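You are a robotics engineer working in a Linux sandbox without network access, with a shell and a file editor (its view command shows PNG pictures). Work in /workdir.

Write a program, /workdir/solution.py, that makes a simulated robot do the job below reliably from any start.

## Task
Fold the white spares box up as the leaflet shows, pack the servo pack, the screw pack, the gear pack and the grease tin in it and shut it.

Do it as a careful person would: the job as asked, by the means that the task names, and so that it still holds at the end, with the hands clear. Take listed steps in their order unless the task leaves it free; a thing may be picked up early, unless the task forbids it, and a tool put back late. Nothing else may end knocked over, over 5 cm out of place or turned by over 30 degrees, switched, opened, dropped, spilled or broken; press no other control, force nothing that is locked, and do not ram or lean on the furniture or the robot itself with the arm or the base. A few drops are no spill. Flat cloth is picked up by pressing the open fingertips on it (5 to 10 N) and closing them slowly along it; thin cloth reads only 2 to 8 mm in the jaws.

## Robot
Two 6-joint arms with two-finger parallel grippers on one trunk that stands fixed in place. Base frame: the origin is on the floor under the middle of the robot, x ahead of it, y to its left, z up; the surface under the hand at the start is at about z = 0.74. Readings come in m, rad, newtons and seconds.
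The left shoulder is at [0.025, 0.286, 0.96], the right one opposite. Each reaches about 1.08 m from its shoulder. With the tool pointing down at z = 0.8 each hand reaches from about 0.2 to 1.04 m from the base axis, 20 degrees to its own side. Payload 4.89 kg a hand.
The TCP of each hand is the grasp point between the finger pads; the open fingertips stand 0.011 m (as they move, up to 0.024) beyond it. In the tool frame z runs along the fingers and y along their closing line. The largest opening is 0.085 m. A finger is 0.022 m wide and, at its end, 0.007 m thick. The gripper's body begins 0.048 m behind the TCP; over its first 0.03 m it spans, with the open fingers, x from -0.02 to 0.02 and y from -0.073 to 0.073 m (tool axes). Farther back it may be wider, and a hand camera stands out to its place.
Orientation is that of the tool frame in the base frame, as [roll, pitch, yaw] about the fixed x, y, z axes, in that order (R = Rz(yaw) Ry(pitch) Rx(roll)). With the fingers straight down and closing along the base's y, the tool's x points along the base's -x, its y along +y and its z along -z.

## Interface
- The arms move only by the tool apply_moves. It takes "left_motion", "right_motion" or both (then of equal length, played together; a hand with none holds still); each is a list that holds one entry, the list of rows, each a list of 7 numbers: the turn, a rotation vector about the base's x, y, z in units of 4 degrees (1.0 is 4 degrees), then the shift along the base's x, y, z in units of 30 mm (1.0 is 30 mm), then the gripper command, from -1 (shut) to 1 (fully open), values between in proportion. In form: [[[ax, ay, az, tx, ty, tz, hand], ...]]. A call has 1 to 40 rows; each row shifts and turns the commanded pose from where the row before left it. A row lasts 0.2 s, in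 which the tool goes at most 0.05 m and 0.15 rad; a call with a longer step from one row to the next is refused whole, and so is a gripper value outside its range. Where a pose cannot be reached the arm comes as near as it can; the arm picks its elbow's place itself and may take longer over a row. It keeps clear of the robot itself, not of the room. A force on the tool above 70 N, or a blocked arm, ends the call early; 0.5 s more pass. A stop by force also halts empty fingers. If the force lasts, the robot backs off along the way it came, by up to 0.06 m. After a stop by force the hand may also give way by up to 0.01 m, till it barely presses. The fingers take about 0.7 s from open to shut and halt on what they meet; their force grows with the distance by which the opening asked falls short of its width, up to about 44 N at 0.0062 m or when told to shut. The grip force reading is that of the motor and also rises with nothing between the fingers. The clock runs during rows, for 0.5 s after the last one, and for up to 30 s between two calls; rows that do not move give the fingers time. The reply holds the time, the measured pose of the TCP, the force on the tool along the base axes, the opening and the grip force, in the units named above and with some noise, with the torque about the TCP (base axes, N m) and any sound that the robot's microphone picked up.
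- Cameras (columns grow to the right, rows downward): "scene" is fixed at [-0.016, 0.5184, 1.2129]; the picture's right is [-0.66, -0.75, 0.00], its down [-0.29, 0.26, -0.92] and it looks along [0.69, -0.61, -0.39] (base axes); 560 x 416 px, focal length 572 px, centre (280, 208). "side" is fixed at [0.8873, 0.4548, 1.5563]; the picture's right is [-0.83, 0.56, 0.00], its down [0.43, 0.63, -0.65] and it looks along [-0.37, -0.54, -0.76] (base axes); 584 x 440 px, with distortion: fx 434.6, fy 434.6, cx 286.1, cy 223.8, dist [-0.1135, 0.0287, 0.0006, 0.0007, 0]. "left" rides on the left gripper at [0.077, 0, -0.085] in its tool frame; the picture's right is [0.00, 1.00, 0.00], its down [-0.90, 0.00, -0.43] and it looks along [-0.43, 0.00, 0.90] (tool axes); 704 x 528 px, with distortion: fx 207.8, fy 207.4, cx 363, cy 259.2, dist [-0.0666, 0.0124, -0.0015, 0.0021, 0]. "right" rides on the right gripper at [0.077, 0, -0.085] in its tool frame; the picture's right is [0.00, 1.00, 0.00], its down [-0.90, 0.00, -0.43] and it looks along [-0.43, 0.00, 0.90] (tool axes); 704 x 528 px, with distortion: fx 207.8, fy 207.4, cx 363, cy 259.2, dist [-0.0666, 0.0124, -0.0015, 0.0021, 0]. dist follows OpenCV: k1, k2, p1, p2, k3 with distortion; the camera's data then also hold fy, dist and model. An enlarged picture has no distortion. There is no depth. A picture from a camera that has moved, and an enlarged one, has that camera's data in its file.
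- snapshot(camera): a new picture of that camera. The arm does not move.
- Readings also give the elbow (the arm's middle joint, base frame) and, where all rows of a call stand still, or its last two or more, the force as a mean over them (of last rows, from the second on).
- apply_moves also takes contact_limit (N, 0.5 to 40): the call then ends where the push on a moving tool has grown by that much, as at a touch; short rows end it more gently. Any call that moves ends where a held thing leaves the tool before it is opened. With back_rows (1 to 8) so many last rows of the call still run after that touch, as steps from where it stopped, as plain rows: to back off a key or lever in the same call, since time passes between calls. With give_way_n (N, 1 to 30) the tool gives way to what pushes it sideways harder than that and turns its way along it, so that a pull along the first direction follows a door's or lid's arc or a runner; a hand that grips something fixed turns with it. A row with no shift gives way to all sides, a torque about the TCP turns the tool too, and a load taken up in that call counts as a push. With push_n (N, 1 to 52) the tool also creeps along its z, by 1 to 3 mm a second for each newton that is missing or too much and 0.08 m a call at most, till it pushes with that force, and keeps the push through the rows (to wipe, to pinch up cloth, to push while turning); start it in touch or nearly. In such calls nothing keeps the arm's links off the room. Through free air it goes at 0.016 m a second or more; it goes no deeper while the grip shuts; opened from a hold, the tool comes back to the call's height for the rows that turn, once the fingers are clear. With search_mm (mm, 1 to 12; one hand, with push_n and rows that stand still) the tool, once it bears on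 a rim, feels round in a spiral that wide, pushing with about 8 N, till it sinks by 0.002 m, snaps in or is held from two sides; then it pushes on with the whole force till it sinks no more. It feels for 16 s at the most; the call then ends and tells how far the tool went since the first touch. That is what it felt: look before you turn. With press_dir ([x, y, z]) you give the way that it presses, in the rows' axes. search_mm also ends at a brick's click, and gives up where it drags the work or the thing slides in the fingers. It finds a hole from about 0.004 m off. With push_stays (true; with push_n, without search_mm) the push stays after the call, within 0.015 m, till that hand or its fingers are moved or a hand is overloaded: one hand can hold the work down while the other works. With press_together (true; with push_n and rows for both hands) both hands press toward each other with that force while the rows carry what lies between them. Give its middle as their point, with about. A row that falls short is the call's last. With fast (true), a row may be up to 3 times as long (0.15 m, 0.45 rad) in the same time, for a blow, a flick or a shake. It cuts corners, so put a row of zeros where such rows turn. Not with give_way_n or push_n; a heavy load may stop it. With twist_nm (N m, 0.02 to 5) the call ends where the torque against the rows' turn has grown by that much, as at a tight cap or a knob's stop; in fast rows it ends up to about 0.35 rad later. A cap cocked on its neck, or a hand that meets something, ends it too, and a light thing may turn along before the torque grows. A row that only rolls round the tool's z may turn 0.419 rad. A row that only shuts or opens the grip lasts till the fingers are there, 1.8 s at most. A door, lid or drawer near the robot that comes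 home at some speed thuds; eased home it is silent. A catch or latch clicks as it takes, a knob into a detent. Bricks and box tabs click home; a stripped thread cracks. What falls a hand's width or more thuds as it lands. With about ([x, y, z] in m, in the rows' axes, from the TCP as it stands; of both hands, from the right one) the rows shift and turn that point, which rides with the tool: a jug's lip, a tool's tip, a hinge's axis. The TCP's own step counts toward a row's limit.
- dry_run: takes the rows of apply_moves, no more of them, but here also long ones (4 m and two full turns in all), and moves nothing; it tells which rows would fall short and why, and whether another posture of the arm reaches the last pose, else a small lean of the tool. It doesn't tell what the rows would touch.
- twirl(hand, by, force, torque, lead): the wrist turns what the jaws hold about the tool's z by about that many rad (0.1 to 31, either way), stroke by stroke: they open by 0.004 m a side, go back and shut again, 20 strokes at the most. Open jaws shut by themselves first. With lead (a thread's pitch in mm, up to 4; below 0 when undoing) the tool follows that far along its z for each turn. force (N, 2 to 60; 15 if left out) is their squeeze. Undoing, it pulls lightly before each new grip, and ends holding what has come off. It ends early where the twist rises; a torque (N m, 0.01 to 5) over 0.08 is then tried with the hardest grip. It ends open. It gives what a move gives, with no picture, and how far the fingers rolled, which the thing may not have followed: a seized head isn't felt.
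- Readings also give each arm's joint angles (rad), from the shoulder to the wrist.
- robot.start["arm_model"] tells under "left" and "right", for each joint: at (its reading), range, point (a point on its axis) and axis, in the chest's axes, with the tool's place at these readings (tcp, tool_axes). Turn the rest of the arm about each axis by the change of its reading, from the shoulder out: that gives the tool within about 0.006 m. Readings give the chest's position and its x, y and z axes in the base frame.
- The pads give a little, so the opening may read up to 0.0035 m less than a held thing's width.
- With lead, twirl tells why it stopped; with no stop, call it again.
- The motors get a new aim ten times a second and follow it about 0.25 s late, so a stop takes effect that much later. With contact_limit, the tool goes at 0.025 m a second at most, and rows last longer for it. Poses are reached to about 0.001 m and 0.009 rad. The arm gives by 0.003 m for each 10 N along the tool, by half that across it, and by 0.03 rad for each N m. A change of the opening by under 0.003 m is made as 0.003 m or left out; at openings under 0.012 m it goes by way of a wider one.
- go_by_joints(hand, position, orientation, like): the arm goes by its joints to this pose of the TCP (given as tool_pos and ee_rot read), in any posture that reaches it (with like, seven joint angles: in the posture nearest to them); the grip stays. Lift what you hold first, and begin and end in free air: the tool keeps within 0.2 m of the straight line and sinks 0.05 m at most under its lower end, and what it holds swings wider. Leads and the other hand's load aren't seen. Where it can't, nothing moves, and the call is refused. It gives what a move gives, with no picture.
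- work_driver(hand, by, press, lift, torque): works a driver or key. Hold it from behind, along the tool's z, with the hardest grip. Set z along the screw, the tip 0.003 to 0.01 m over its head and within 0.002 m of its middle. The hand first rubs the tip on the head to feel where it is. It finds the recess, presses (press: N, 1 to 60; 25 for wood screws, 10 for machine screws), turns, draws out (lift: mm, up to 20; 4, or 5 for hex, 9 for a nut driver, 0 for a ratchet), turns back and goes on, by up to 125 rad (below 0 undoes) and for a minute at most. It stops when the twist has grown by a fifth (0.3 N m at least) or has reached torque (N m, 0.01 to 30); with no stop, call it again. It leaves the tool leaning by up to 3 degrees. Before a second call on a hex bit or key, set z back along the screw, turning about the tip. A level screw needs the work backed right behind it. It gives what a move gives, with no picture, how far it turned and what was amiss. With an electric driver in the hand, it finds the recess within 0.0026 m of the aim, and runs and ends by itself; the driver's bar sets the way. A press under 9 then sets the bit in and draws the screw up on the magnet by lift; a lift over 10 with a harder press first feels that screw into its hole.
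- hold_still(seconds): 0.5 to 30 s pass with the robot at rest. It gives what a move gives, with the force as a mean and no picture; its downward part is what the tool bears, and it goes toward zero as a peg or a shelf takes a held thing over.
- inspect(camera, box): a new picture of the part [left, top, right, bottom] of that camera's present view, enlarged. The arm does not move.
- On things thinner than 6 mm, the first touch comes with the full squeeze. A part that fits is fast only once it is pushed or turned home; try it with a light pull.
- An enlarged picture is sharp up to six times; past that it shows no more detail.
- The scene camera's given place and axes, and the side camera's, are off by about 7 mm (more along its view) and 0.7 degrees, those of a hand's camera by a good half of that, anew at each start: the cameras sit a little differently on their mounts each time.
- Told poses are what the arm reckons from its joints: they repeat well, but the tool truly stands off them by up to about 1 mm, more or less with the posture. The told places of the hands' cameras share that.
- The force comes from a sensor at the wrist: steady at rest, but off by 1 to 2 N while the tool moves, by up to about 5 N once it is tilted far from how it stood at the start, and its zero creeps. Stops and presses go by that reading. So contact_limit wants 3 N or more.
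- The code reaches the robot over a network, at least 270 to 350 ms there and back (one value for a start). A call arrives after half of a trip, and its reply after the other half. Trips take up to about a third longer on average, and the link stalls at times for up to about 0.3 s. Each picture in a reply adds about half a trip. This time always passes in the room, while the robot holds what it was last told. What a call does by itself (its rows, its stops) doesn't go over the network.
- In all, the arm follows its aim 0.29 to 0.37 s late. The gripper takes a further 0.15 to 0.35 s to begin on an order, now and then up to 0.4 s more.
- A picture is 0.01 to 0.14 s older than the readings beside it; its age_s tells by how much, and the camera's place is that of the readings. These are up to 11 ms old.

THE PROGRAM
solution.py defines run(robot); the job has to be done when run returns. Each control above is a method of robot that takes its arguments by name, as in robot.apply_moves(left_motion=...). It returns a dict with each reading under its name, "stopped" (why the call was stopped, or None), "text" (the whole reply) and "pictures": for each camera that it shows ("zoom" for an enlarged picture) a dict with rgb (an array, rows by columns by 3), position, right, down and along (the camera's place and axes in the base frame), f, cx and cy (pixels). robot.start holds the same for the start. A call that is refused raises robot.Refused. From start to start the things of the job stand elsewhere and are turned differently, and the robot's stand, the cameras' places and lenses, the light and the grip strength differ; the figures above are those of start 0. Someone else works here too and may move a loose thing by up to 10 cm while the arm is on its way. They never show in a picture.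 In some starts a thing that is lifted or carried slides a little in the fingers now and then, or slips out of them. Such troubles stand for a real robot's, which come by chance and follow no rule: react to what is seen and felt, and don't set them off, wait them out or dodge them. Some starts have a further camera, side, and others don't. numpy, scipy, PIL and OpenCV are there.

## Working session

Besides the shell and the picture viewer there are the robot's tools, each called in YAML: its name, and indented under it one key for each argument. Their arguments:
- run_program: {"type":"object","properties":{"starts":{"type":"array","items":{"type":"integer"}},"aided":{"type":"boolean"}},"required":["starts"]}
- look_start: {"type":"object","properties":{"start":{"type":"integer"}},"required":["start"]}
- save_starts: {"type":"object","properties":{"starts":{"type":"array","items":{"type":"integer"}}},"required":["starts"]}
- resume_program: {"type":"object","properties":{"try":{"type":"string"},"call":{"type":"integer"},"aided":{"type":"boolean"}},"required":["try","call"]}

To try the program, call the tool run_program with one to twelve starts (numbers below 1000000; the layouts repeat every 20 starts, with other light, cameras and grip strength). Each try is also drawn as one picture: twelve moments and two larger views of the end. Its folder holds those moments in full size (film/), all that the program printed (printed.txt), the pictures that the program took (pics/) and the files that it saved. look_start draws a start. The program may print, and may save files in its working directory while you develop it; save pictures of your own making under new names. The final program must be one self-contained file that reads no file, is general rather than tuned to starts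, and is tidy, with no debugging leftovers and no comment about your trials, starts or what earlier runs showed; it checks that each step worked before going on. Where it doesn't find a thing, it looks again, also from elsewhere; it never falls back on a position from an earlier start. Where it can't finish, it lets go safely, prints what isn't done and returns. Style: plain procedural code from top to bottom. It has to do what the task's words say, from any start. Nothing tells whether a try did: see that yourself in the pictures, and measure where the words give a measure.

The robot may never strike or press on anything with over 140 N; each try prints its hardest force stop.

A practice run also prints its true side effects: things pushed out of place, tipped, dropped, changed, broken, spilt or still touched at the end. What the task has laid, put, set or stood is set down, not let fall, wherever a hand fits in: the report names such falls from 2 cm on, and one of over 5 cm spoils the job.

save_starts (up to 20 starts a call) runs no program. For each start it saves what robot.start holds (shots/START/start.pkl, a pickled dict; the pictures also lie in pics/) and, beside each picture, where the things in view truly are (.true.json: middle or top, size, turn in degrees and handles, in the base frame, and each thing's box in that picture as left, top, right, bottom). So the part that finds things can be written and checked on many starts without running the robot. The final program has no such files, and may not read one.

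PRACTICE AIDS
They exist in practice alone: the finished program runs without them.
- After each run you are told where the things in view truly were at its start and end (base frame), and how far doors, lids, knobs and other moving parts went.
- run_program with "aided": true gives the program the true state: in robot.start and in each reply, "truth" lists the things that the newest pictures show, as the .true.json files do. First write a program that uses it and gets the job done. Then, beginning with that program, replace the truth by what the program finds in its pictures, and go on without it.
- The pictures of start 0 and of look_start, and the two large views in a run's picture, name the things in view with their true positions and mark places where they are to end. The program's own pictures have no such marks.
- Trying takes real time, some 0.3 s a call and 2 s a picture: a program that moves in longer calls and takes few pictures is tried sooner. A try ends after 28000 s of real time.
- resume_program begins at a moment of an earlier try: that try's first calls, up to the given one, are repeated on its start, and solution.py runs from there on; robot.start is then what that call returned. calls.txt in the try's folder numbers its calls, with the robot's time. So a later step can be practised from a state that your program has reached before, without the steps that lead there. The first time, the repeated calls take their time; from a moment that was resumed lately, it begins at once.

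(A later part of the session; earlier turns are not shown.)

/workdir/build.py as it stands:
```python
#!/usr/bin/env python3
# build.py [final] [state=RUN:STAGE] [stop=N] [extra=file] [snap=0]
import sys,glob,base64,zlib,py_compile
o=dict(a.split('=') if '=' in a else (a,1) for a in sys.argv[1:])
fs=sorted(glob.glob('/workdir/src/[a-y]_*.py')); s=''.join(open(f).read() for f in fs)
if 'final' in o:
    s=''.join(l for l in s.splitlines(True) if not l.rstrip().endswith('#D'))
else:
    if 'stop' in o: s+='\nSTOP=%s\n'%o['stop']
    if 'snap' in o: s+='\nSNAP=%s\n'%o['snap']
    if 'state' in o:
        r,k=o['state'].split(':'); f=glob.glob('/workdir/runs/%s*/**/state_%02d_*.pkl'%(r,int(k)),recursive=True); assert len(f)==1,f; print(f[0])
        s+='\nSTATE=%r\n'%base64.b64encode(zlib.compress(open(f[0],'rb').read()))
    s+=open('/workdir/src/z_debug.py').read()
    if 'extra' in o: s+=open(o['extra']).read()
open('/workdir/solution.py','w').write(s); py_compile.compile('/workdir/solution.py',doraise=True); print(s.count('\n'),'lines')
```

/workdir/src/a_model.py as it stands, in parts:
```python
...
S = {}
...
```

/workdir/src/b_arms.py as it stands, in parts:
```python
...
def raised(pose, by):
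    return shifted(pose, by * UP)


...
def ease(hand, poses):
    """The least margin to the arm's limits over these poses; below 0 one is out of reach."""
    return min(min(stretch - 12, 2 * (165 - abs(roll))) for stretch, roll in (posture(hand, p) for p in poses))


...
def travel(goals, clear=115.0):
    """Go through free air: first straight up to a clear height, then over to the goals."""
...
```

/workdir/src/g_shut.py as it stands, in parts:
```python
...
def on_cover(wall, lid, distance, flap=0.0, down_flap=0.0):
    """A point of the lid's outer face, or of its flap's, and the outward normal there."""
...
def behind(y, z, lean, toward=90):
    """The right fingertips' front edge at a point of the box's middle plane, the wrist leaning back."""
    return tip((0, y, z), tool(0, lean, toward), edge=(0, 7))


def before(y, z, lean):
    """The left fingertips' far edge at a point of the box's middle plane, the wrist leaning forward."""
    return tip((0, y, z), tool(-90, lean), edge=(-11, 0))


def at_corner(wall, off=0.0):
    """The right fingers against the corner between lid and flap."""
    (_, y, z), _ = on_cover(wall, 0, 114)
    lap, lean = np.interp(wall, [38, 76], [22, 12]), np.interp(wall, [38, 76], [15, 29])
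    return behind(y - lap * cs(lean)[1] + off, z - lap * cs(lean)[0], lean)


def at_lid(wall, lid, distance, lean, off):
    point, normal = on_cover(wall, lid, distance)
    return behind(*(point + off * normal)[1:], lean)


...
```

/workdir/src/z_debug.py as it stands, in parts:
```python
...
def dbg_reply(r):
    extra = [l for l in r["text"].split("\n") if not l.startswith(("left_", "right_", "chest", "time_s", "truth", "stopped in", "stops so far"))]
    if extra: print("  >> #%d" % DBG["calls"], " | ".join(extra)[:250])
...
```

```bash
cd /workdir; cat src/f_fold.py src/g_shut.py
```

```text
# ---------------------------------------------------------------- folding

def outward(s):
    return 90 - 90 * s


def press(hand, point, axes, edge=(11, 0)):
    """Hold the card down on the table with the shut fingertips."""
    height = 3 if edge[0] else 6
    travel({hand: tip((*point, 110), axes, edge=edge)}, S["clear"])
    move({hand: tip((*point, height + 4), axes, edge=edge)})
    if bear(hand, tip((*point, height), axes, edge=edge)) < 10:
        raise Failed("the card is not felt under the hand")


def at_edge(crease, out, distance, height, facing=1):
    """The upright fingers' flat side at a distance from a crease; facing -1 has the camera inward."""
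    return tip(np.array([*crease, height]) + distance * level(out), tool(out if facing > 0 else out - 180), edge=(-11 * facing, 0))


def lift_edge(hand, crease, out, length, top, bite, facing=1):
    """Raise a flat panel: the fingers push lightly on its cut edge and take it up by friction."""
    travel({hand: at_edge(crease, out, length + 7, 90, facing)}, S["clear"])
    move({hand: [at_edge(crease, out, length + 7, 8, facing)] * 2})
    settle(hand)
    free = force(hand)
    low = -1.5 if room(to_table(np.array([*crease, 0]) + length * level(out))).min() > 0 else -4.0
    move({hand: [at_edge(crease, out, length + 6, low, facing)] + [at_edge(crease, out, length - 4, low, facing)] * 2}, step=3)
    way = turn(UP, S["box"][2]) @ level(out)
    short = (measured(hand)[0] - at_edge(crease, out, length, low, facing)[0]) @ way
    felt = (force(hand) - free) @ way
    if felt > 2.5:
        move({hand: [at_edge(crease, out, short + length * cs(a)[0] - bite, low + (length + 1) * cs(a)[1], facing)
                     for a in range(0, top + 1, 4)]})
    dbg("  edge off %.1f felt %.1f end %.1f" % (short, felt, (force(hand) - free) @ way))  #D
    return felt > 2.5 and (force(hand) - free) @ way > 2.5


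def against(crease, out, length, angle, reach, facing=1, lean=0.0):
    """The fingers pushing a raised panel to an angle: on its edge up to upright, then on its face."""
    c, s = cs(angle)
    if angle <= 90:
        return at_edge(crease, out, length * c + 1.5 * s, min(reach - 3, max(3, length * s - 10)), facing)
    point = np.array([*crease, 1.5 + reach * s - 1.5 * c]) + (reach * c + 1.5 * s) * level(out)
    return tip(point, tool(out if facing > 0 else out - 180, lean), edge=(-11 * facing, 0))


def fold_panel(hand, name, crease, out, length, top, bite, facing=1):
    """Lift a panel, get behind it and push it over to an angle, so that its crease keeps some of it."""
    reach = 35 if length > 50 else 31
    if S["folds"][name] < 12:
        if not lift_edge(hand, crease, out, length, 52, bite, facing):
            move({hand: shifted(S["aim"][hand], turn(UP, S["box"][2]) @ level(out) * 8)}, step=4)
            return
    else:
        travel({hand: at_edge(crease, out, length + 17, 90, facing)}, S["clear"])
    path = [at_edge(crease, out, length + 17, z, facing) for z in (40, 6)]
    angles = [*range(15, top, 6), *[top] * 6, *range(top, 80, -15)]
    path += [against(crease, out, length, a, reach, facing, np.clip(min((a - 110) / 2, 178 - a), 0, 10)) for a in angles]
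    move({hand: path + [at_edge(crease, out, length, z, facing) for z in (55, 100)]})


def side_hands(sides):
    """The side to lift, the hand for it, and where and how the other hand holds the floor down."""
    options = []
    for s in sides:
        for hand in HANDS:
            lifts = [at_edge((81.5 * s, 0), outward(s), d, z) for d, z in ((68, 0), (58, 90), (-12, 35))]
            for twist in (0, 30, -30, 60, -60, 90, -90):
                way = outward(-s) + twist
                point, axes = (-42 * s, 30 * cs(way)[1]), tool(way, 25)
                holds = [tip((*point, z), axes, edge=(11, 0)) for z in (0, 110)]
                uncrossed = SIDE[hand] * (holds[0][0] - 242 * holds[0][1][:, 2] - lifts[2][0])[1]
                options.append((min(ease(hand, lifts), ease(OTHER[hand], holds), uncrossed - 60, 40) - 0.1 * abs(twist), s, hand, point, axes))
    return max(options, key=lambda option: option[0])[1:]


def raise_side(sides):
    """Stand one of these sides up, and tell which."""
    for bite in (4, 4.5, 5.5, 3.5):
        s, hand, point, axes = side_hands(sides)
        sides = [s]
        press(OTHER[hand], point, axes)
        fold_panel(hand, ("side", s), (81.5 * s, 0), outward(s), 51.3, 110, bite)
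        look({("side", s): (60, 0, 90)})
        if S["folds"]["side", s] > 45:
            return s
    raise Failed("a side could not be raised")


def slide_path(start, goal):
    """Places of the blank on its way: first its middle is brought over, then it is turned about that."""
    a, b = to_table((0, 49, 0), start), to_table((0, 49, 0), goal)
    spin = wrap(goal[2] - start[2])
    stations = [(a + (b - a) * k, start[2]) for k in np.linspace(0, 1, 2 + int(np.linalg.norm(b - a) / 12))]
    stations += [(b, start[2] + spin * k) for k in np.linspace(0, 1, 2 + int(abs(spin) / 4))]
    return [np.array([*(middle - 49 * level(yaw + 90))[:2], yaw]) for middle, yaw in stations]


def off_place():
    return np.hypot(*(S["box"] - S["work"])[:2]) > 9 or abs(wrap(S["box"][2] - S["work"][2])) > 4


def slide_blank(s):
    """Take the blank by its raised side and slide it to the working place."""
    for _ in range(5):
        if not off_place():
            return
        path = [place for place in slide_path(S["box"], S["work"]) if abs(place[2] - S["box"][2]) < 92]
        options = [(hand, camera) for hand in HANDS for camera in (90, -90)]
        margins = [ease(hand, [tip((81.5 * s, 0, z), tool(camera), frame=place) for place in path for z in (26, 110)])
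                   for hand, camera in options]
        hand, camera = options[np.argmax(margins)]
        make_way(OTHER[hand])
        travel({hand: tip((94 * s, 0, 100), tool(camera), 66)})
        move({hand: [tip((94 * s, 0, 100), tool(camera), 66)] * 2 + [tip((94 * s, 0, 26), tool(camera), 66)]})
        move({hand: [tip(((78.5 + max(gap, 3) / 2 + 1.5) * s, 0, 26), tool(camera), gap) for gap in (58, 50, 42, 34, 26, 18, 10, 0, 0, 0, 0)]
              [1:]}, step=3)
        dbg("  pinched", opening(hand), force(hand))  #D
        if move({hand: [tip((81.5 * s, 0, 26.5), tool(camera), frame=place) for place in path]}, carrying=True):
            S["box"] = path[-1]
        position, axes, _ = S["aim"][hand]
        S["box"] = np.array([*(position - 81.5 * s * level(np.degrees(np.arctan2(axes[1, 0], axes[0, 0])) - camera))[:2],
                             np.degrees(np.arctan2(axes[1, 0], axes[0, 0])) - camera])
        move({hand: [tip(((80 + gap / 2.4) * s, 0, 26), tool(camera), gap) for gap in (12, 20, 28, 36, 44, 52, 52)]
              + [tip((102 * s, 0, 100), tool(camera), 52)]})
        look({("side", s): (60, 30, 90)})
    if off_place():
        raise Failed("the blank could not be slid to the working place")


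def at_side(s, angle, lean, off=1.5):
    c, sn = cs(angle)
    return tip((s * (81.5 + 38 * c + off * sn), 0, 1.5 + 38 * sn - off * c), tool(outward(s), lean), edge=(-11, 0))


def push_sides(top, lean, wait=0):
    """Push both sides in together, each hand balancing the other."""
    first = min(S["folds"]["side", s] for s in HAND) - 8
    travel({hand: raised(at_side(s, first, lean, 12), 70) for s, hand in HAND.items()})
    angles = [*np.arange(first, top, 5), *[top] * 4]
    move({hand: [at_side(s, first, lean, 12)] + [at_side(s, a, lean) for a in angles] for s, hand in HAND.items()})
    if wait:
        S["reading"] = S["robot"].hold_still(seconds=wait)
    move({hand: [at_side(s, a, lean) for a in np.arange(top, 68, -8)] + [raised(at_side(s, 68, lean, 4), z) for z in (0, 70)]
          for s, hand in HAND.items()})


def set_sides():
    """Crease both sides far past upright, so that they stay upright."""
    for top in (158, 163, 167):
        push_sides(top, 20, 15)
        look({("side", s): (85, 50, 100) for s in HAND})
        if min(S["folds"]["side", s] for s in HAND) > 81:
            return
    raise Failed("the sides do not stay up")


def at_ear(s, e, angle, off=1.5):
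    """The fingertips behind an ear that is folded to an angle, near its lower edge."""
    up = np.array([s * cs(88)[0], 0, cs(88)[1]])
    inward, along = np.array([-s * cs(88)[1], 0, cs(88)[0]]), np.array([0, e, 0.0])
    c, sn = cs(angle)
    normal = sn * along - c * inward
    point = [s * 81.5, e * 58.8, 1.5] + 12 * up + 40 * (c * along + sn * inward) + off * normal
    return touching(point, normal, tool_along(up * cs(16)[0] + normal * cs(16)[1], outward(s)))


def fold_ears(s):
    """Fold in both ears of a side."""
    hand, ends = HAND[s], [1, -1]
    for top in (155, 160, 165):
        press(OTHER[hand], (-40 * s, 0), tool(outward(-s), 25))
        for e in ends:
            travel({hand: raised(at_ear(s, e, -24, 14), 70)}, 85)
            angles = [*range(-20, top, 5), *[top] * 6, *range(top, 80, -15)]
            move({hand: [at_ear(s, e, -24, 12)] + [at_ear(s, e, a) for a in angles] + [raised(at_ear(s, e, 76, 6), z) for z in (0, 70)]})
        look({("ear", s, e): (84, -20, 100) for e in ends})
        ends = [e for e in ends if S["folds"]["ear", s, e] < 65]
        if not ends:
            return
    raise Failed("an ear does not stay in")


def astride(outer, height, gap, x=0, s=1, ask=None):
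    """The jaws across the front wall, the outer finger's pad at Y = outer."""
    return tip((x, outer + gap / 2, height), tool(outward(s)), gap, ask=ask)


def on_front_arc(angle):
    """The jaws holding the inner wall upright over the front wall at an angle."""
    (c, s), (ct, st) = cs(angle), cs(60 + angle / 3)
    return astride(-61.5 - 51.5 * c - 6 * ct, 27.8 + 51.5 * s + 6 * st - min(4, angle / 8), 0)


def raise_front(bite):
    """Lift the inner wall, take it in the jaws and stand the front wall up by it."""
    if S["folds"]["wall top"] + S["folds"]["inner wall"] < 15:
        if not lift_edge("right", (0, -116), -90, 51.7, 64, bite):
            move({"right": shifted(S["aim"]["right"], turn(UP, S["box"][2]) @ [0, -8, 0])}, step=4)
            return False
        move({"right": tip((0, -185, 55), tool(-90))})
    travel({"right": astride(-185, 75, 70)}, 75)
    move({"right": astride(-172, 8, 70)})
    move({"right": [astride(-160, 12, 70), astride(-145, 25, 70), astride(-130, 32, 60), astride(-117.5, 33, 40)]}, step=6)
    move({"right": [astride(-117.5, 33, gap) for gap in (32, 24, 16, 10, 4)] + [astride(-116, 33, 0)] * 3})
    dbg("  pinched", opening("right")); dbg_state("pinched")  #D
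    held = opening("right") > 0.8
    if held:
        move({"right": [on_front_arc(a) for a in [*range(0, 91, 5), *[90] * 5, 70, 55]]})
    wide = asking(S["aim"]["right"], 42)
    move({"right": [wide, wide, raised(wide, 55)]}, step=10)
    return held


def over_top(angle):
    """The right fingertips on the inner wall, turned inward by an angle from upright."""
    c, s = cs(angle)
    normal = np.array([0, -c, s])
    return touching([48, -58.5 + 40 * s, 54 + 40 * c] + 1.5 * normal, normal, tool(0, 12))


def roll_inner_wall():
    """Push the inner wall over the ears and down, and squeeze it against the front wall."""
    travel({"right": tip((48, -150, 120), tool(0, 12))}, 120)
    move({"right": tip((48, -150, 75), tool(0, 12))})
    move({"right": [tip((48, -90, 78), tool(0, 12))] + [over_top(a) for a in range(30, 141, 5)]}, step=6)
    dbg_state("over")  #D
    unbear("left")
    travel({"left": astride(-85, 110, 72, -35, -1)}, 110)
    move({"left": [astride(-85, 110, 72, -35, -1), astride(-85, 22, 72, -35, -1)]})
    move({"left": [astride(-63.5, 22, 54, -35, -1), astride(-63.5, 9, 54, -35, -1)]}, step=3)
    move({"left": [astride(-63.3, 9, gap, -35, -1) for gap in range(51, 26, -3) for _ in range(2)]})
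    dbg_state("27")  #D
    travel({"right": tip((45, -58, 100), tool(0, 10))}, 100)
    move({"left": [astride(-63.2, 9, gap, -35, -1) for gap in (23, 19, 15)] + [astride(-63.1, 9, 9, -35, -1, ask=0)] * 4})
    dbg("  squeezed", opening("left")); dbg_state("squeezed")  #D


def click_tabs():
    """With the roll squeezed shut, press on its top and ease the jaws, so that the tabs drop in their slots."""
    S["clicks"] = 0
    for x, depth in ((45, 12), (35, 16), (55, 16)):
        move({"right": [tip((x, -58, 63), tool(0, 10))] * 2})
        settle("right")
        bear("right", tip((x, -58, 57), tool(0, 10)), depth)
        for gap in (0, 11):
            move({"left": [astride(-63, 10, 9, -35, -1, ask=gap)] * 5})
        dbg("  clicks", S["clicks"]); dbg_state("click")  #D
        unbear("right")
        if S["clicks"] >= 2:
            break
        move({"left": [astride(-63, 10, 9, -35, -1, ask=0)] * 4})
    move({"left": [astride(-72, 10, 27, -35, -1)] * 3})
    return S["clicks"] >= 2


def fold_front():
    """Front wall up, wall top over, inner wall down until its tabs click."""
    for bite in (3.5, 4.5, 5.5, None):
        if bite is None:
            raise Failed("the front wall could not be raised")
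        press("left", (-20, 28), tool(180, 25, 90), edge=(0, 0))
        if raise_front(bite):
            break
        look({"inner wall": (0, 0, 70)})
    dbg_state("front up")  #D
    roll_inner_wall()
    clicked = click_tabs()
    S["folds"].update({"front wall": 90, "wall top": 83, "inner wall": 97, ("ear", -1, -1): 90, ("ear", 1, -1): 90, ("side", -1): 89, ("side", 1): 89})
    look()
    if not clicked:
        raise Failed("the tabs did not click home")


def fold_wing(s):
    """Crease a wing of the lid so that it stands a little past upright."""
    for bite in (4, 4.5, 5.5, 3.5):
        press(HAND[-s], (-20 * s, 180), tool(outward(-s), 25))
        fold_panel(HAND[s], ("wing", s), (76.6 * s, 183), outward(s), 43.7, 174, bite)
        look({("wing", s): (95, 0, 110)})
        if S["folds"]["wing", s] > 86:
            return
    raise Failed("a wing of the lid does not stay up")


def fold_flap():
    """Crease the flap of the lid."""
    for bite in (4, 4.5, 5.5, 3.5):
        press("left", (-35, 170), tool(180, 25))
        fold_panel("right", "flap", (30, 226.3), 90, 42.3, 100, bite, facing=-1)
        look({"flap": (48, 0, 80)})
        if S["folds"]["flap"] > 38:
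            return
    raise Failed("the flap of the lid could not be creased")


def rocked(pose, angle):
    """A pose carried along as the box is tipped back about its rear crease and drawn forward."""
    swing, pivot = turn(level(S["box"][2]), -angle), to_table((0, 61.5, 1.5))
    draw = turn(UP, S["box"][2]) @ [0, -120 * angle / 88, 0.5 * min(angle, 1)]
    return pivot + swing @ (pose[0] - pivot) + draw, swing @ pose[1], pose[2]


def fold_back_wall():
    """Crease the back wall by tipping the box onto it, the lid lying on the table."""
    for _ in range(3):
        make_way("right")
        travel({"left": astride(-73.5, 100, 30, -10, -1)})
        grip = astride(-63, 25, 9, -10, -1, ask=0)
        move({"left": [astride(-73.5, z, 30, -10, -1) for z in (100, 25)] + [grip] * 4})
        if 6 < opening("left") < 13:
            move({"left": [rocked(grip, a) for a in [*range(0, 89, 4), *[88] * 8, *range(84, -1, -4)]]}, carrying=True)
        move({"left": [asking(S["aim"]["left"], 30)] * 3})
        look({"back wall": (38, 0, 60)})
        if S["folds"]["back wall"] > 30:
            return
    raise Failed("the back wall could not be creased")


# ---------------------------------------------------------------- shutting

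def on_cover(wall, lid, distance, flap=0.0, down_flap=0.0):
    """A point of the lid's outer face, or of its flap's, and the outward normal there."""
    def way(angle):
        return np.array([0, *cs(angle)])

    normal = way(wall + lid + flap - 90)
    point = [0, 61.5, 1.5] + 51.5 * way(wall) + distance * way(wall + lid) + down_flap * way(wall + lid + flap)
    return point + 1.5 * normal, normal


def behind(y, z, lean, toward=90):
    """The right fingertips' front edge at a point of the box's middle plane, the wrist leaning back."""
    return tip((0, y, z), tool(0, lean, toward), edge=(0, 7))


def before(y, z, lean):
    """The left fingertips' far edge at a point of the box's middle plane, the wrist leaning forward."""
    return tip((0, y, z), tool(-90, lean), edge=(-11, 0))


def at_corner(wall, off=0.0):
    """The right fingers against the corner between lid and flap."""
    (_, y, z), _ = on_cover(wall, 0, 114)
    lap, lean = np.interp(wall, [38, 76], [22, 12]), np.interp(wall, [38, 76], [15, 29])
    return behind(y - lap * cs(lean)[1] + off, z - lap * cs(lean)[0], lean)


def at_lid(wall, lid, distance, lean, off):
    point, normal = on_cover(wall, lid, distance)
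    return behind(*(point + off * normal)[1:], lean)


def at_flap(lid, flap, off=0.0):
    point, normal = on_cover(90, lid, 113, flap, 27)
    lean = np.interp(90 + lid + flap, [190, 265], [2, 8])
    return tip(point + off * normal, tool_along([-0.1, -np.tan(np.radians(lean)), 1], -90), edge=(-11, 0))


def swing_lid_over():
    """The right hand brings back wall and lid up and over, the left keeps the box from sliding."""
    first = int(S["folds"]["back wall"]) - 2
    travel({"left": before(-85, 115, 35), "right": raised(at_corner(first, 25), 90)}, 175)
    move({"left": before(-75, 49, 35), "right": at_corner(first, 22)})
    settle(*HANDS)
    move({"left": before(-62.5, 46, 36)}, step=5)
    path = [at_corner(wall) for wall in range(first, 77, 4)]
    path += [at_lid(76, 0, distance, np.interp(distance, [45, 100], [38, 31]), -1) for distance in range(100, 44, -11)]
    path += [at_lid(wall, 0, 45, 38, -2) for wall in range(76, 91, 2)]
    move({"right": path + [at_lid(90, lid, 45, np.interp(lid, [0, 60], [38, 25]), -2.5) for lid in range(0, 58, 3)]})
    dbg_state("57")  #D


def tuck_flap():
    """The left hand bends the flap in and leads it down behind the front wall."""
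    move({"left": [before(-75, 46, 36), before(-130, 60, 30), before(-130, 150, 10), at_flap(55, 48, 30)]})
    settle("left")
    move({"left": [at_flap(55, 48, 10), at_flap(56, 50), at_flap(58, 56), at_flap(60, 62), at_flap(62, 70)]}, step=5)
    move({"right": [at_lid(90, 57, 45, 25, 12), behind(75, 75, 30), behind(72, 46, 30), behind(61, 46, 30)]}, step=10)
    dbg_state("behind")  #D
    move({"left": [at_flap(62 + (flap - 70) / 17, flap, -2 * (flap - 70) / 33) for flap in range(70, 104, 3)]})
    dbg_state("flap")  #D
    move({"left": [at_flap(lid, 103 - (lid - 64) / 3, -2) for lid in range(64, 77)]})
    move({"left": raised(S["aim"]["left"], -4)}, step=2)
    dbg("  in", force("left")); dbg_state("in")  #D


def press_lid():
    """The right hand takes over on top of the lid, the left comes away and presses its front edge flush."""
    move({"right": [behind(70, 46, 30), behind(70, 80, 30), behind(8, 90, 28, 70)]}, step=10)
    move({"right": behind(8, 72, 28, 70)}, step=3)
    dbg_state("held")  #D
    away = turn(UP, S["box"][2])
    move({"left": [shifted(S["aim"]["left"], away @ [0, y, z]) for y, z in ((0, 5), (-4, 8), (-20, 12), (-30, 50))]}, step=3)
    move({"right": behind(8, 58, 28, 70)}, step=2)
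    dbg("  58", force("right")); dbg_state("58")  #D
    move({"left": [before(-44, 95, 0), before(-44, 62, 0)]})
    move({"left": before(-44, 52, 0)}, step=2)
    dbg("  flush", force("left"))  #D
    move({"left": before(-70, 130, 0), "right": behind(30, 130, 28, 70)}, step=10)


def shut_lid():
    S["clear"] = 175.0
    look()
    swing_lid_over()
    tuck_flap()
    press_lid()
    S["folds"].update({"back wall": 89, "lid": 92, "flap": 88, ("wing", -1): 92, ("wing", 1): 92, ("ear", -1, 1): 90, ("ear", 1, 1): 90})
    look({"lid": (92, 0, 95)})
    if S["folds"]["lid"] < 86:
        raise Failed("the lid is not shut")
```

```bash
cd /workdir; cat dev/close_ok.py; cat vt.py mo.py
```

```text
def run(robot):
    init(robot); snap('scene'); box_truth()
    move(left=[before(-80,110),before(-75,49)],right=[tip([170,-30,200],ori(0)),tip([150,215,200],ori(0)),behind(215,185,10),at_corner(38,22,15,dy=22)],say=False); sync('left','right')
    move(left=before(-62.5,46,36))
    move(right=[at_corner(b,np.interp(b,[38,76],[22,12]),np.interp(b,[38,76],[15,29])) for b in range(36,77,4)]+[on_lid(76,0,v,np.interp(v,[45,100],[38,31]),off=-1) for v in range(100,44,-11)]+[on_lid(b,0,45,38,off=-2) for b in range(76,91,2)])
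    A=lambda t,off=-2.5: on_lid(90,t,45,np.interp(t,[0,60],[38,25]),off=off)
    move(right=[A(t) for t in range(0,58,3)]); both('57')
    move(left=[before(-75,46,36),before(-130,60,30),before(-130,150,10),on_flap(55,48,off=30)]); both('over')
    move(left=[on_flap(55,48,off=10),on_flap(56,50),on_flap(58,56),on_flap(60,62),on_flap(62,70)],step=0.005); both('on flap')
    move(right=[A(57,12),behind(75,75,30),behind(72,46,30),behind(61,46,30)],step=0.01); both('behind')
    move(left=[on_flap(62+(f-70)/17,f) for f in range(70,104,3)]); both('flap')
    move(left=[on_flap(t,103-(t-64)/3) for t in range(64,77,1)]); both('in')
    move(left=up(hold('left'),-4),step=0.002)
    RA=ori(0,28,70); A=lambda y,z: tip([0,y,z],RA,off=(0,7,0))
    move(right=[behind(70,46,30),behind(70,80,30),A(8,90)],step=0.01)
    move(right=[A(8,72)],step=0.003); both('held')
    p,R,g=hold('left'); d=lambda y,z: (p+S['B'].apply([0,y/1000,z/1000]),R,g)
    move(left=[d(0,5),d(-4,8),d(-20,12),d(-30,50)],step=0.003); both('let go')
    move(right=[A(8,58)],step=0.002); both('58')
    move(left=[before(-44,90,0),before(-44,60,0)]); move(left=before(-44,52,0),step=0.002); both('flush')
    move(left=before(-70,130,0),right=A(30,130),step=0.01); both('free')
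    robot.hold_still(seconds=30); both('free')
import sys,glob,json,time,pickle
src=''.join(open(f).read() for f in sorted(glob.glob('/workdir/src/[ac]_*.py'))); exec(src)
np.set_printoptions(precision=2,suppress=True,linewidth=200)
def loadpic(f):
    p=json.load(open(f[:-4]+'.json')); p['rgb']=cv2.imread(f)[:,:,::-1]
    return prepare(f.split('_')[-1][:-4],p)
def reset():
    S['box']=np.array([600.,0,-90]); S['folds']={k:0. for k in PANELS}; S['mounts']={c:np.zeros(7) for c in ('left','right','scene','side')}
def overlay(p,e=None,k=2):
    im=np.clip(p['rgb']*220,0,255).astype(np.uint8)[:,:,::-1]; im=cv2.resize(im,None,fx=k,fy=k,interpolation=cv2.INTER_CUBIC)
    for n,(R,t) in panel_frames(S['box'],S['folds']).items():
        q=project(p,np.array([(x,y,3.) for x,y in PANELS[n][3]])@R.T+t)
        cv2.polylines(im,[np.round((q*k+(k-1)/2)*16).astype(np.int32)],True,(0,0,255),1,cv2.LINE_AA,4)
    if e is not None:
        for q in e[1]: cv2.circle(im,tuple(np.round(q*k+(k-1)/2).astype(int)),1,(255,0,0),-1)
    return im
def truth(i):
    T={}
    for f in glob.glob(f'/workdir/shots/{i%20}/pics/*.true.json'):
        for t in json.load(open(f))['things']: T[t['name']]=t
    return T
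def mapimg(P):
    im=np.clip(np.max([sample(p['rgb'],project(p,GRID)) for p in P],0)*200,0,255).astype(np.uint8)[:,:,::-1].copy()
    for m,c in ((room(GRID).min(2)>0,(0,255,0)),(distance_from(outline(S['box']))<1,(255,0,0))):
        cv2.drawContours(im,cv2.findContours(m.astype(np.uint8),cv2.RETR_LIST,cv2.CHAIN_APPROX_NONE)[0],-1,c,1)
    return im
import sys,glob,cv2,numpy as np
# mo.py run [cols] [width] [picture numbers...]
d=sorted(glob.glob('/workdir/runs/%03d*'%int(sys.argv[1])))[0] if sys.argv[1].isdigit() else sys.argv[1]
cols=int(sys.argv[2]) if len(sys.argv)>2 else 3; w=int(sys.argv[3]) if len(sys.argv)>3 else 480
fs=[f for f in sorted(glob.glob(d+'/pics/*.png')) if '/000_' not in f]
if len(sys.argv)>4:
    idx=[]
    for a in sys.argv[4:]:
        if ':' in a:
            idx+=list(range(len(fs)))[slice(*[int(x) if x else None for x in a.split(':')])]
        else: idx.append(int(a))
    fs=[fs[i] for i in idx]
ims=[]
for f in fs:
    im=cv2.imread(f); im=cv2.resize(im,(w,w*3//4),interpolation=cv2.INTER_AREA)
    g=np.percentile(im,99); im=np.clip(255*(im/g)**0.75,0,255).astype(np.uint8)
    cv2.putText(im,f.split('/')[-1][:-4],(4,16),0,.5,(0,0,255),1); ims.append(im)
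while len(ims)%cols: ims.append(ims[0]*0)
cv2.imwrite('/workdir/m.png',np.vstack([np.hstack(ims[i:i+cols]) for i in range(0,len(ims),cols)])); print(len(fs))
```

```bash
cd /workdir; cat > t.py <<'E'
import glob
exec(''.join(open(f).read() for f in sorted(glob.glob('/workdir/src/[a-g]_*.py'))))
np.set_printoptions(precision=1,suppress=True,linewidth=200)
for bx in (512,527,543,548):
  for by in (25,40):
    S['box']=np.array([bx,by,-90.])
    print(bx,by,[round(ease('right',[p])) for p in (behind(215,185,10),behind(215,160,0),behind(215,160,5),behind(212,150,10),at_corner(38,22),at_corner(38,12),at_corner(36,0),at_corner(50),at_corner(76),at_lid(76,0,100,31,-1),at_lid(76,0,45,38,-1),raised(at_corner(36,25),90))])
print(at_corner(38,22))
E
python3 t.py
```

```text
512 25 [29, 79, 58, 42, 39, 47, 55, 54, 60, 52, 49, 13]
512 40 [22, 71, 50, 34, 31, 40, 48, 46, 52, 44, 41, 6]
527 25 [17, 66, 45, 29, 26, 35, 43, 41, 47, 39, 36, 1]
527 40 [9, 58, 37, 22, 18, 27, 35, 33, 40, 32, 28, -7]
543 25 [4, 53, 32, 16, 12, 21, 29, 28, 34, 26, 22, -13]
543 40 [-4, 45, 24, 8, 5, 13, 21, 20, 27, 19, 15, -20]
548 25 [-1, 49, 28, 12, 8, 17, 25, 23, 30, 22, 18, -17]
548 40 [-8, 41, 20, 4, 0, 9, 17, 16, 22, 14, 11, -24]
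(array([770.2,  40. , 102.5]), array([[ 0. , -1. , -0.3],
       [-1. , -0. , -0. ],
       [-0. ,  0.3, -1. ]]), 0.0)
```

```bash
cd /workdir; python3 - <<'E'
import re
p='src/g_shut.py'; s=open(p).read()
s=s.replace('''    travel({"left": before(-85, 115, 35), "right": raised(at_corner(first, 25), 90)}, 175)
''','''    (_, y, z), _ = on_cover(first, 0, 114)
    travel({"left": before(-85, 115, 35), "right": behind(y + 28, z + 72, 0)}, z + 72)
''')
open(p,'w').write(s)
E
./build.py
```

```text
1417 lines
```

run_program:
  starts: [4,0]
  aided: true

```text
start 4: the program ran to its end; ended at 196 s after 85 calls; force stops 0; side effects: none; picture: runs/039_start4/film.png
truly, at the start (base frame, m): white spares box middle [0.596, 0.05, 0.741], turned -87.0 degrees; servo pack middle [0.601, 0.328, 0.75], turned -13.0 degrees; white spares box inside top [0.598, 0.05, 0.743], turned -87.0 degrees; screw pack middle [0.611, -0.168, 0.748], turned -135.0 degrees; gear pack middle [0.594, 0.233, 0.748], turned -25.0 degrees; grease tin middle [0.792, -0.189, 0.748], turned -159.0 degrees; white spares box left front ear middle [0.504, 0.153, 0.741], turned to -0.0 degrees (shut 90.0, open 0.0); white spares box right front ear middle [0.514, -0.06, 0.741], turned to -0.0 degrees (shut 90.0, open 0.0); white spares box left side middle [0.592, 0.157, 0.741], turned to -0.0 degrees (shut 90.0, open 0.0); white spares box right side middle [0.601, -0.057, 0.741], turned to -0.0 degrees (shut 90.0, open 0.0); white spares box left back ear middle [0.678, 0.161, 0.741], turned to 0.0 degrees (shut 90.0, open 0.0); white spares box right back ear middle [0.688, -0.053, 0.741], turned to 0.0 degrees (shut 90.0, open 0.0); white spares box front wall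 middle [0.509, 0.046, 0.741], turned to -0.0 degrees (shut 90.0, open 0.0); white spares box wall top middle [0.48, 0.045, 0.741], turned to -0.0 degrees (shut 90.0, open 0.0); white spares box inner wall middle [0.452, 0.044, 0.741], turned to -0.0 degrees (shut 90.0, open 0.0); white spares box back wall middle [0.684, 0.054, 0.741], turned to -0.0 degrees (shut 90.0, open 0.0)
truly, at the end (base frame, m): white spares box middle [0.526, 0.021, 0.741], turned -90.0 degrees; servo pack middle [0.601, 0.328, 0.75], turned -13.0 degrees; white spares box inside top [0.528, 0.021, 0.743], turned -90.0 degrees; screw pack middle [0.611, -0.168, 0.748], turned -135.0 degrees; gear pack middle [0.589, 0.25, 0.748], turned 0.0 degrees; grease tin middle [0.792, -0.189, 0.748], turned -159.0 degrees; white spares box left back ear middle [0.613, 0.118, 0.762], turned to 0.0 degrees (shut 90.0, open 0.0); white spares box right back ear middle [0.613, -0.085, 0.742], turned to 0.1 degrees (shut 90.0, open 0.0); white spares box left side middle [0.526, 0.118, 0.762], turned to 53.6 degrees (shut 90.0, open 0.0); white spares box right lid wing middle [0.699, -0.074, 0.742], turned to 0.0 degrees (shut 90.0, open 0.0); white spares box left lid wing middle [0.698, 0.118, 0.742], turned to 0.0 degrees (shut 90.0, open 0.0); white spares box right side middle [0.527, -0.086, 0.742], turned to 0.1 degrees (shut 90.0, open 0.0); white spares box back wall middle [0.614, 0.022, 0.742], turned to 0.0 degrees (shut 90.0, open 0.0); white spares box lid middle [0.696, 0.022, 0.742], turned to -0.0 degrees (shut 90.0, open 0.0); white spares box left front ear middle [0.439, 0.118, 0.762], turned to -0.0 degrees (shut 90.0, open 0.0); white spares box right front ear middle [0.439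, -0.086, 0.742], turned to 0.0 degrees (shut 90.0, open 0.0)
truly, parts that move: white spares box left front ear turns from 90 (shut) to 0 (open) degrees: -0 at the start, -0 to -0 on the way, -0 at the end; white spares box right front ear turns from 90 (shut) to 0 (open) degrees: -0 at the start, -0 to -0 on the way, 0 at the end; white spares box left side turns from 90 (shut) to 0 (open) degrees: -0 at the start, -0 to 71.2 on the way, 53.6 at the end; white spares box right side turns from 90 (shut) to 0 (open) degrees: -0 at the start, -0 to 0.1 on the way, 0.1 at the end; white spares box left back ear turns from 90 (shut) to 0 (open) degrees: 0 at the start, 0 to 0 on the way, 0 at the end; white spares box right back ear turns from 90 (shut) to 0 (open) degrees: 0 at the start, 0 to 0.1 on the way, 0.1 at the end; white spares box front wall turns from 90 (shut) to 0 (open) degrees: -0 at the start, -0 to 0.1 on the way, 0 at the end; white spares box wall top turns from 90 (shut) to 0 (open) degrees: -0 at the start, -0 to -0 on the way, -0 at the end
s z of: [2.618, -3.316]
#55 look [525.8  21.4 -89.9] 0.91  err [0.1 0.1 0.1] ls=56(54)
  >> #56 right joints allow a turn about the tool's z of: [3.142, -2.967]
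  >> #57 left joints allow a turn about the tool's z of: [3.316, -2.618]
  >> #58 left joints allow a turn about the tool's z of: [3.316, -2.618]
  >> #59 left joints allow a turn about the tool's z of: [3.316, -2.618]
  pinched 9.2 [-2.3  1.6 12.1]
  >> #60 left joints allow a turn about the tool's z of: [3.316, -2.618]
  >> #61 left joints allow a turn about the tool's z of: [3.316, -2.618]
  >> #62 left joints allow a turn about the tool's z of: [3.142, -2.793] | right joints allow a turn about the tool's z of: [2.618, -3.316]
#64 look [527.3  22.1 -89.8] 0.89  err [-0.  -0.2 -0.2] ls=56(54)
  >> #65 right joints allow a turn about the tool's z of: [3.142, -2.967]
  >> #66 left joints allow a turn about the tool's z of: [3.316, -2.618]
  >> #67 left joints allow a turn about the tool's z of: [3.316, -2.618]
  >> #68 left joints allow a turn about the tool's z of: [3.316, -2.618]
  pinched 8.8 [ 0.9  1.8 13.1]
  >> #69 left joints allow a turn about the tool's z of: [3.316, -2.618]
  >> #70 left joints allow a turn about the tool's z of: [3.316, -2.618]
  >> #71 left joints allow a turn about the tool's z of: [3.142, -2.793] | right joints allow a turn about the tool's z of: [2.618, -3.316]
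#73 look [526.4  20.5 -89.9] 0.95  err [ 0.2 -0.1  0.1] ls=56(54)
  >> #74 right joints allow a turn about the tool's z of: [3.142, -2.967]
  >> #75 left joints allow a turn about the tool's z of: [3.316, -2.618]
  >> #76 left joints allow a turn about the tool's z of: [3.316, -2.618]
  >> #77 left joints allow a turn about the tool's z of: [3.316, -2.618]
  pinched 8.8 [-1.   0.4 11.1]
  >> #78 left joints allow a turn about the tool's z of: [3.316, -2.618]
  >> #79 left joints allow a turn about the tool's z of: [3.316, -2.618]
  >> #80 left joints allow a turn about the tool's z of: [3.142, -2.793] | right joints allow a turn about the tool's z of: [2.618, -3.316]
#82 look [526.4  21.4 270.1] 0.89  err [ 0.  -0.   0.2] ls=56(54)
Not done: the blank could not be slid to the working place.
#83 failed box [ 0.  -0.   0.2] tilt 0 ls=54
  >> #84 left joints allow a turn about the tool's z of: [3.142, -2.793] | right joints allow a turn about the tool's z of: [2.618, -3.316]
  >> #85 left joints allow a turn about the tool's z of: [3.142, -2.793] | right joints allow a turn about the tool's z of: [2.618, -3.316]

start 0: the program ran to its end; ended at 195 s after 85 calls; force stops 0; side effects: none; picture: runs/039_start0/film.png
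truly, at the start (base frame, m): white spares box middle [0.602, -0.045, 0.741], turned -77.0 degrees; servo pack middle [0.571, 0.236, 0.75], turned 169.0 degrees; white spares box inside top [0.604, -0.045, 0.743], turned -77.0 degrees; screw pack middle [0.513, -0.335, 0.748], turned -43.0 degrees; gear pack middle [0.662, 0.191, 0.748], turned -58.0 degrees; grease tin middle [0.788, -0.201, 0.748], turned -176.0 degrees; ring bearing middle [0.55, -0.485, 0.745], turned -90.0 degrees; turntable middle [0.67, -0.515, 0.766], turned -90.0 degrees; white spares box right front ear middle [0.542, -0.17, 0.741], turned to -0.0 degrees (shut 90.0, open 0.0); white spares box right side middle [0.627, -0.149, 0.741], turned to -0.0 degrees (shut 90.0, open 0.0); base motor middle [0.54, -0.57, 0.755], turned -90.0 degrees; white spares box left side middle [0.577, 0.059, 0.741], turned to -0.0 degrees (shut 90.0, open 0.0); white spares box left front ear middle [0.492, 0.039, 0.741], turned to -0.0 degrees (shut 90.0, open 0.0); white spares box left back ear middle [0.661, 0.079, 0.741], turned to 0.0 degrees (shut 90.0, open 0.0); white spares box right back ear middle [0.711, -0.129, 0.741], turned to 0.0 degrees (shut 90.0, open 0.0); large servo middle [0.725, -0.605, 0.76], turned -90.0 degrees
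truly, at the end (base frame, m): white spares box middle [0.527, 0.03, 0.741], turned -90.0 degrees; servo pack middle [0.571, 0.236, 0.75], turned 169.0 degrees; white spares box inside top [0.529, 0.03, 0.743], turned -90.0 degrees; screw pack middle [0.513, -0.335, 0.748], turned -43.0 degrees; gear pack middle [0.661, 0.23, 0.748], turned -91.0 degrees; grease tin middle [0.788, -0.201, 0.748], turned -176.0 degrees; white spares box left back ear middle [0.613, 0.127, 0.762], turned to 0.0 degrees (shut 90.0, open 0.0); white spares box right back ear middle [0.614, -0.077, 0.742], turned to 0.1 degrees (shut 90.0, open 0.0); white spares box left side middle [0.526, 0.127, 0.762], turned to 53.2 degrees (shut 90.0, open 0.0); white spares box right lid wing middle [0.699, -0.065, 0.742], turned to 0.0 degrees (shut 90.0, open 0.0); white spares box left lid wing middle [0.699, 0.126, 0.742], turned to 0.1 degrees (shut 90.0, open 0.0); white spares box right side middle [0.527, -0.077, 0.742], turned to 0.1 degrees (shut 90.0, open 0.0); white spares box back wall middle [0.614, 0.03, 0.742], turned to 0.0 degrees (shut 90.0, open 0.0); white spares box lid middle [0.696, 0.03, 0.742], turned to -0.1 degrees (shut 90.0, open 0.0); white spares box left front ear middle [0.439, 0.126, 0.762], turned to -0.0 degrees (shut 90.0, open 0.0); white spares box right front ear middle [0.44, -0.078, 0.742], turned to 0.0 degrees (shut 90.0, open 0.0)
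truly, parts that move: white spares box right front ear turns from 90 (shut) to 0 (open) degrees: -0 at the start, -0 to -0 on the way, 0 at the end; white spares box right side turns from 90 (shut) to 0 (open) degrees: -0 at the start, -0 to 0.1 on the way, 0.1 at the end; white spares box left side turns from 90 (shut) to 0 (open) degrees: -0 at the start, -0 to 88.4 on the way, 53.2 at the end; white spares box left front ear turns from 90 (shut) to 0 (open) degrees: -0 at the start, -0 to -0 on the way, -0 at the end; white spares box left back ear turns from 90 (shut) to 0 (open) degrees: 0 at the start, 0 to 0 on the way, 0 at the end; white spares box right back ear turns from 90 (shut) to 0 (open) degrees: 0 at the start, 0 to 0.1 on the way, 0.1 at the end; white spares box front wall turns from 90 (shut) to 0 (open) degrees: -0 at the start, -0 to 0.2 on the way, 0.2 at the end; white spares box wall top turns from 90 (shut) to 0 (open) degrees: -0 at the start, -0 to -0 on the way, -0 at the end
 of: [2.618, -3.316]
#55 look [527.4  22.5 -89.3] 0.93  err [-0.8  0.2 -0.4] ls=54(53)
  >> #56 right joints allow a turn about the tool's z of: [3.142, -2.967]
  >> #57 left joints allow a turn about the tool's z of: [3.316, -2.618]
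  >> #58 left joints allow a turn about the tool's z of: [3.316, -2.618]
  >> #59 left joints allow a turn about the tool's z of: [3.316, -2.618]
  pinched 7.0 [-0.5 -3.9 16.1]
  >> #60 left joints allow a turn about the tool's z of: [3.316, -2.618]
  >> #61 left joints allow a turn about the tool's z of: [3.316, -2.618]
  >> #62 left joints allow a turn about the tool's z of: [3.142, -2.793] | right joints allow a turn about the tool's z of: [2.618, -3.316]
#64 look [527.1  29.8 -89.2] 0.90  err [-0.8  0.1 -0.1] ls=54(53)
  >> #65 right joints allow a turn about the tool's z of: [3.142, -2.967]
  >> #66 left joints allow a turn about the tool's z of: [3.316, -2.618]
  >> #67 left joints allow a turn about the tool's z of: [3.316, -2.618]
  >> #68 left joints allow a turn about the tool's z of: [3.316, -2.618]
  pinched 7.7 [-1.9 -2.2 15.4]
  >> #69 left joints allow a turn about the tool's z of: [3.316, -2.618]
  >> #70 left joints allow a turn about the tool's z of: [3.316, -2.618]
  >> #71 left joints allow a turn about the tool's z of: [3.142, -2.793] | right joints allow a turn about the tool's z of: [2.618, -3.316]
#73 look [527.6  22.9 -89.2] 0.97  err [-0.7  0.  -0.3] ls=55(53)
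  >> #74 right joints allow a turn about the tool's z of: [3.142, -2.967]
  >> #75 left joints allow a turn about the tool's z of: [3.316, -2.618]
  >> #76 left joints allow a turn about the tool's z of: [3.316, -2.618]
  >> #77 left joints allow a turn about the tool's z of: [3.316, -2.618]
  pinched 7.7 [-0.6 -2.3 15.5]
  >> #78 left joints allow a turn about the tool's z of: [3.316, -2.618]
  >> #79 left joints allow a turn about the tool's z of: [3.316, -2.618]
  >> #80 left joints allow a turn about the tool's z of: [3.142, -2.793] | right joints allow a turn about the tool's z of: [2.618, -3.316]
#82 look [526.6  28.7 -89.5] 0.89  err [-1.   0.1 -0.2] ls=54(53)
Not done: the blank could not be slid to the working place.
#83 failed box [-1.1  0.2 -0.2] tilt 0 ls=53
  >> #84 left joints allow a turn about the tool's z of: [3.142, -2.793] | right joints allow a turn about the tool's z of: [2.618, -3.316]
  >> #85 left joints allow a turn about the tool's z of: [3.142, -2.793] | right joints allow a turn about the tool's z of: [2.618, -3.316]
```

```bash
cd /workdir; sed -i 's/if not l.startswith(("left_"/if "joints allow" not in l and not l.startswith(("left_"/' src/z_debug.py; grep -v "joints allow" runs/039_start4/printed.txt;  grep -v "joints allow" runs/039_start0/printed.txt; cat runs/039_start4/calls.txt | cut -c1-200 | sed -n 30,50p
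```

```text
#10 look [596.3  50.5 -87.4] 0.85  err [ 0.2  0.1 -0.1] 
mounts [-3.2  3.6  0.9 -0.1 -0.  -0.5  0.1] [ 1.  -1.8 -0.9  0.1  0.  -0.1  0.2]
work [527.  40. -90.] [ 877.1  415.5 -406.1  313.5]
#10  thing servo pack [602. 329. 166.] 0.52 
#10  thing screw pack [ 611. -168.   46.] 0.52 
#10  thing gear pack [595. 234. 154.] 0.52 
#10  thing grease tin [ 794. -189.    0.] 0.52 
== stage 0 call 10 t 17.6
#13  thing gear pack [595. 233. 156.] 0.85 err [-1.  0. -1.] ('left', 0, 0) 22
  gripped 32.0
  carried gear pack [590. 250. 180.] True
#21  thing gear pack [590. 250.   0.] 0.86 err [-1.  0.  0.]
#24 look [596.6  50.4 -87.4] 0.91  err [ 0.1 -0.1 -0.1] 
bear [ 0.1  2.  20.9]
  edge off -0.7 felt 9.8 end 7.7
#37 look [596.7  49.2 -87.5] 0.86  err [-0.2 -0.1 -0.1] ls=56(54)
== stage 1 call 37 t 84.1
  pinched 9.2 [-2.   1.2 11.9]
#46 look [527.9  24.4 -89.3] 0.93  err [ 0.  -0.1  0. ] ls=56(54)
  pinched 9.2 [ 0.6  1.1 11.5]
#55 look [525.8  21.4 -89.9] 0.91  err [0.1 0.1 0.1] ls=56(54)
  pinched 9.2 [-2.3  1.6 12.1]
#64 look [527.3  22.1 -89.8] 0.89  err [-0.  -0.2 -0.2] ls=56(54)
  pinched 8.8 [ 0.9  1.8 13.1]
#73 look [526.4  20.5 -89.9] 0.95  err [ 0.2 -0.1  0.1] ls=56(54)
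  pinched 8.8 [-1.   0.4 11.1]
#82 look [526.4  21.4 270.1] 0.89  err [ 0.  -0.   0.2] ls=56(54)
Not done: the blank could not be slid to the working place.
#83 failed box [ 0.  -0.   0.2] tilt 0 ls=54
#10 look [601.6 -45.9 -76.4] 0.89  err [-0.7  0.7 -0.3] 
mounts [ 2.9 -2.7 -4.3  0.1  0.1 -0.3  0.2] [ 1.6  1.3 -4.1 -0.7  0.   0.   0.2]
work [527.  40. -90.] [ 896.8  312.9 -413.8  416.1]
#10  thing servo pack [570. 236. 168.] 0.54 
#10  thing screw pack [ 514. -336.  134.] 0.54 
#10  thing gear pack [661. 191. 124.] 0.54 
#10  thing grease tin [ 791. -204.    0.] 0.54 
== stage 0 call 10 t 17.3
#13  thing gear pack [661. 191. 122.] 0.87 err [1. 0. 0.] ('left', 90, 0) 22
  gripped 41.9
  carried gear pack [660. 230.  90.] True
#21  thing gear pack [660. 232.  88.] 0.85 err [ 1. -2.  1.]
#24 look [601.5 -44.9 -76.5] 0.89  err [ 0.3  0.6 -0.2] 
bear [-0.9  0.3 22.5]
  edge off -0.9 felt 10.8 end 8.4
#37 look [601.5 -46.9 -76.4] 0.92  err [-0.7  0.8 -0.3] ls=54(53)
== stage 1 call 37 t 84.8
  pinched 3.2 [-1.3 -2.4 15.6]
#46 look [528.   30.9 -88.8] 0.94  err [-0.9  0.4 -0.2] ls=54(53)
  pinched 8.0 [-2.4 -1.9 15.8]
#55 look [527.4  22.5 -89.3] 0.93  err [-0.8  0.2 -0.4] ls=54(53)
  pinched 7.0 [-0.5 -3.9 16.1]
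#64 look [527.1  29.8 -89.2] 0.90  err [-0.8  0.1 -0.1] ls=54(53)
  pinched 7.7 [-1.9 -2.2 15.4]
#73 look [527.6  22.9 -89.2] 0.97  err [-0.7  0.  -0.3] ls=55(53)
  pinched 7.7 [-0.6 -2.3 15.5]
#82 look [526.6  28.7 -89.5] 0.89  err [-1.   0.1 -0.2] ls=54(53)
Not done: the blank could not be slid to the working place.
#83 failed box [-1.1  0.2 -0.2] tilt 0 ls=53
30 64.1 s apply_moves
31 66.9 s apply_moves
32 70.7 s apply_moves
33 77.9 s apply_moves
34 79.7 s apply_moves
35 84.1 s apply_moves
36 84.5 s snapshot
37 85.0 s snapshot
38 88.5 s apply_moves
39 90.5 s apply_moves
40 92.3 s apply_moves
41 97.1 s apply_moves
42 99.9 s apply_moves
43 102.7 s apply_moves
44 105.7 s apply_moves
45 106.0 s snapshot
46 106.6 s snapshot
47 110.0 s apply_moves
48 112.0 s apply_moves
49 113.8 s apply_moves
50 118.6 s apply_moves
```

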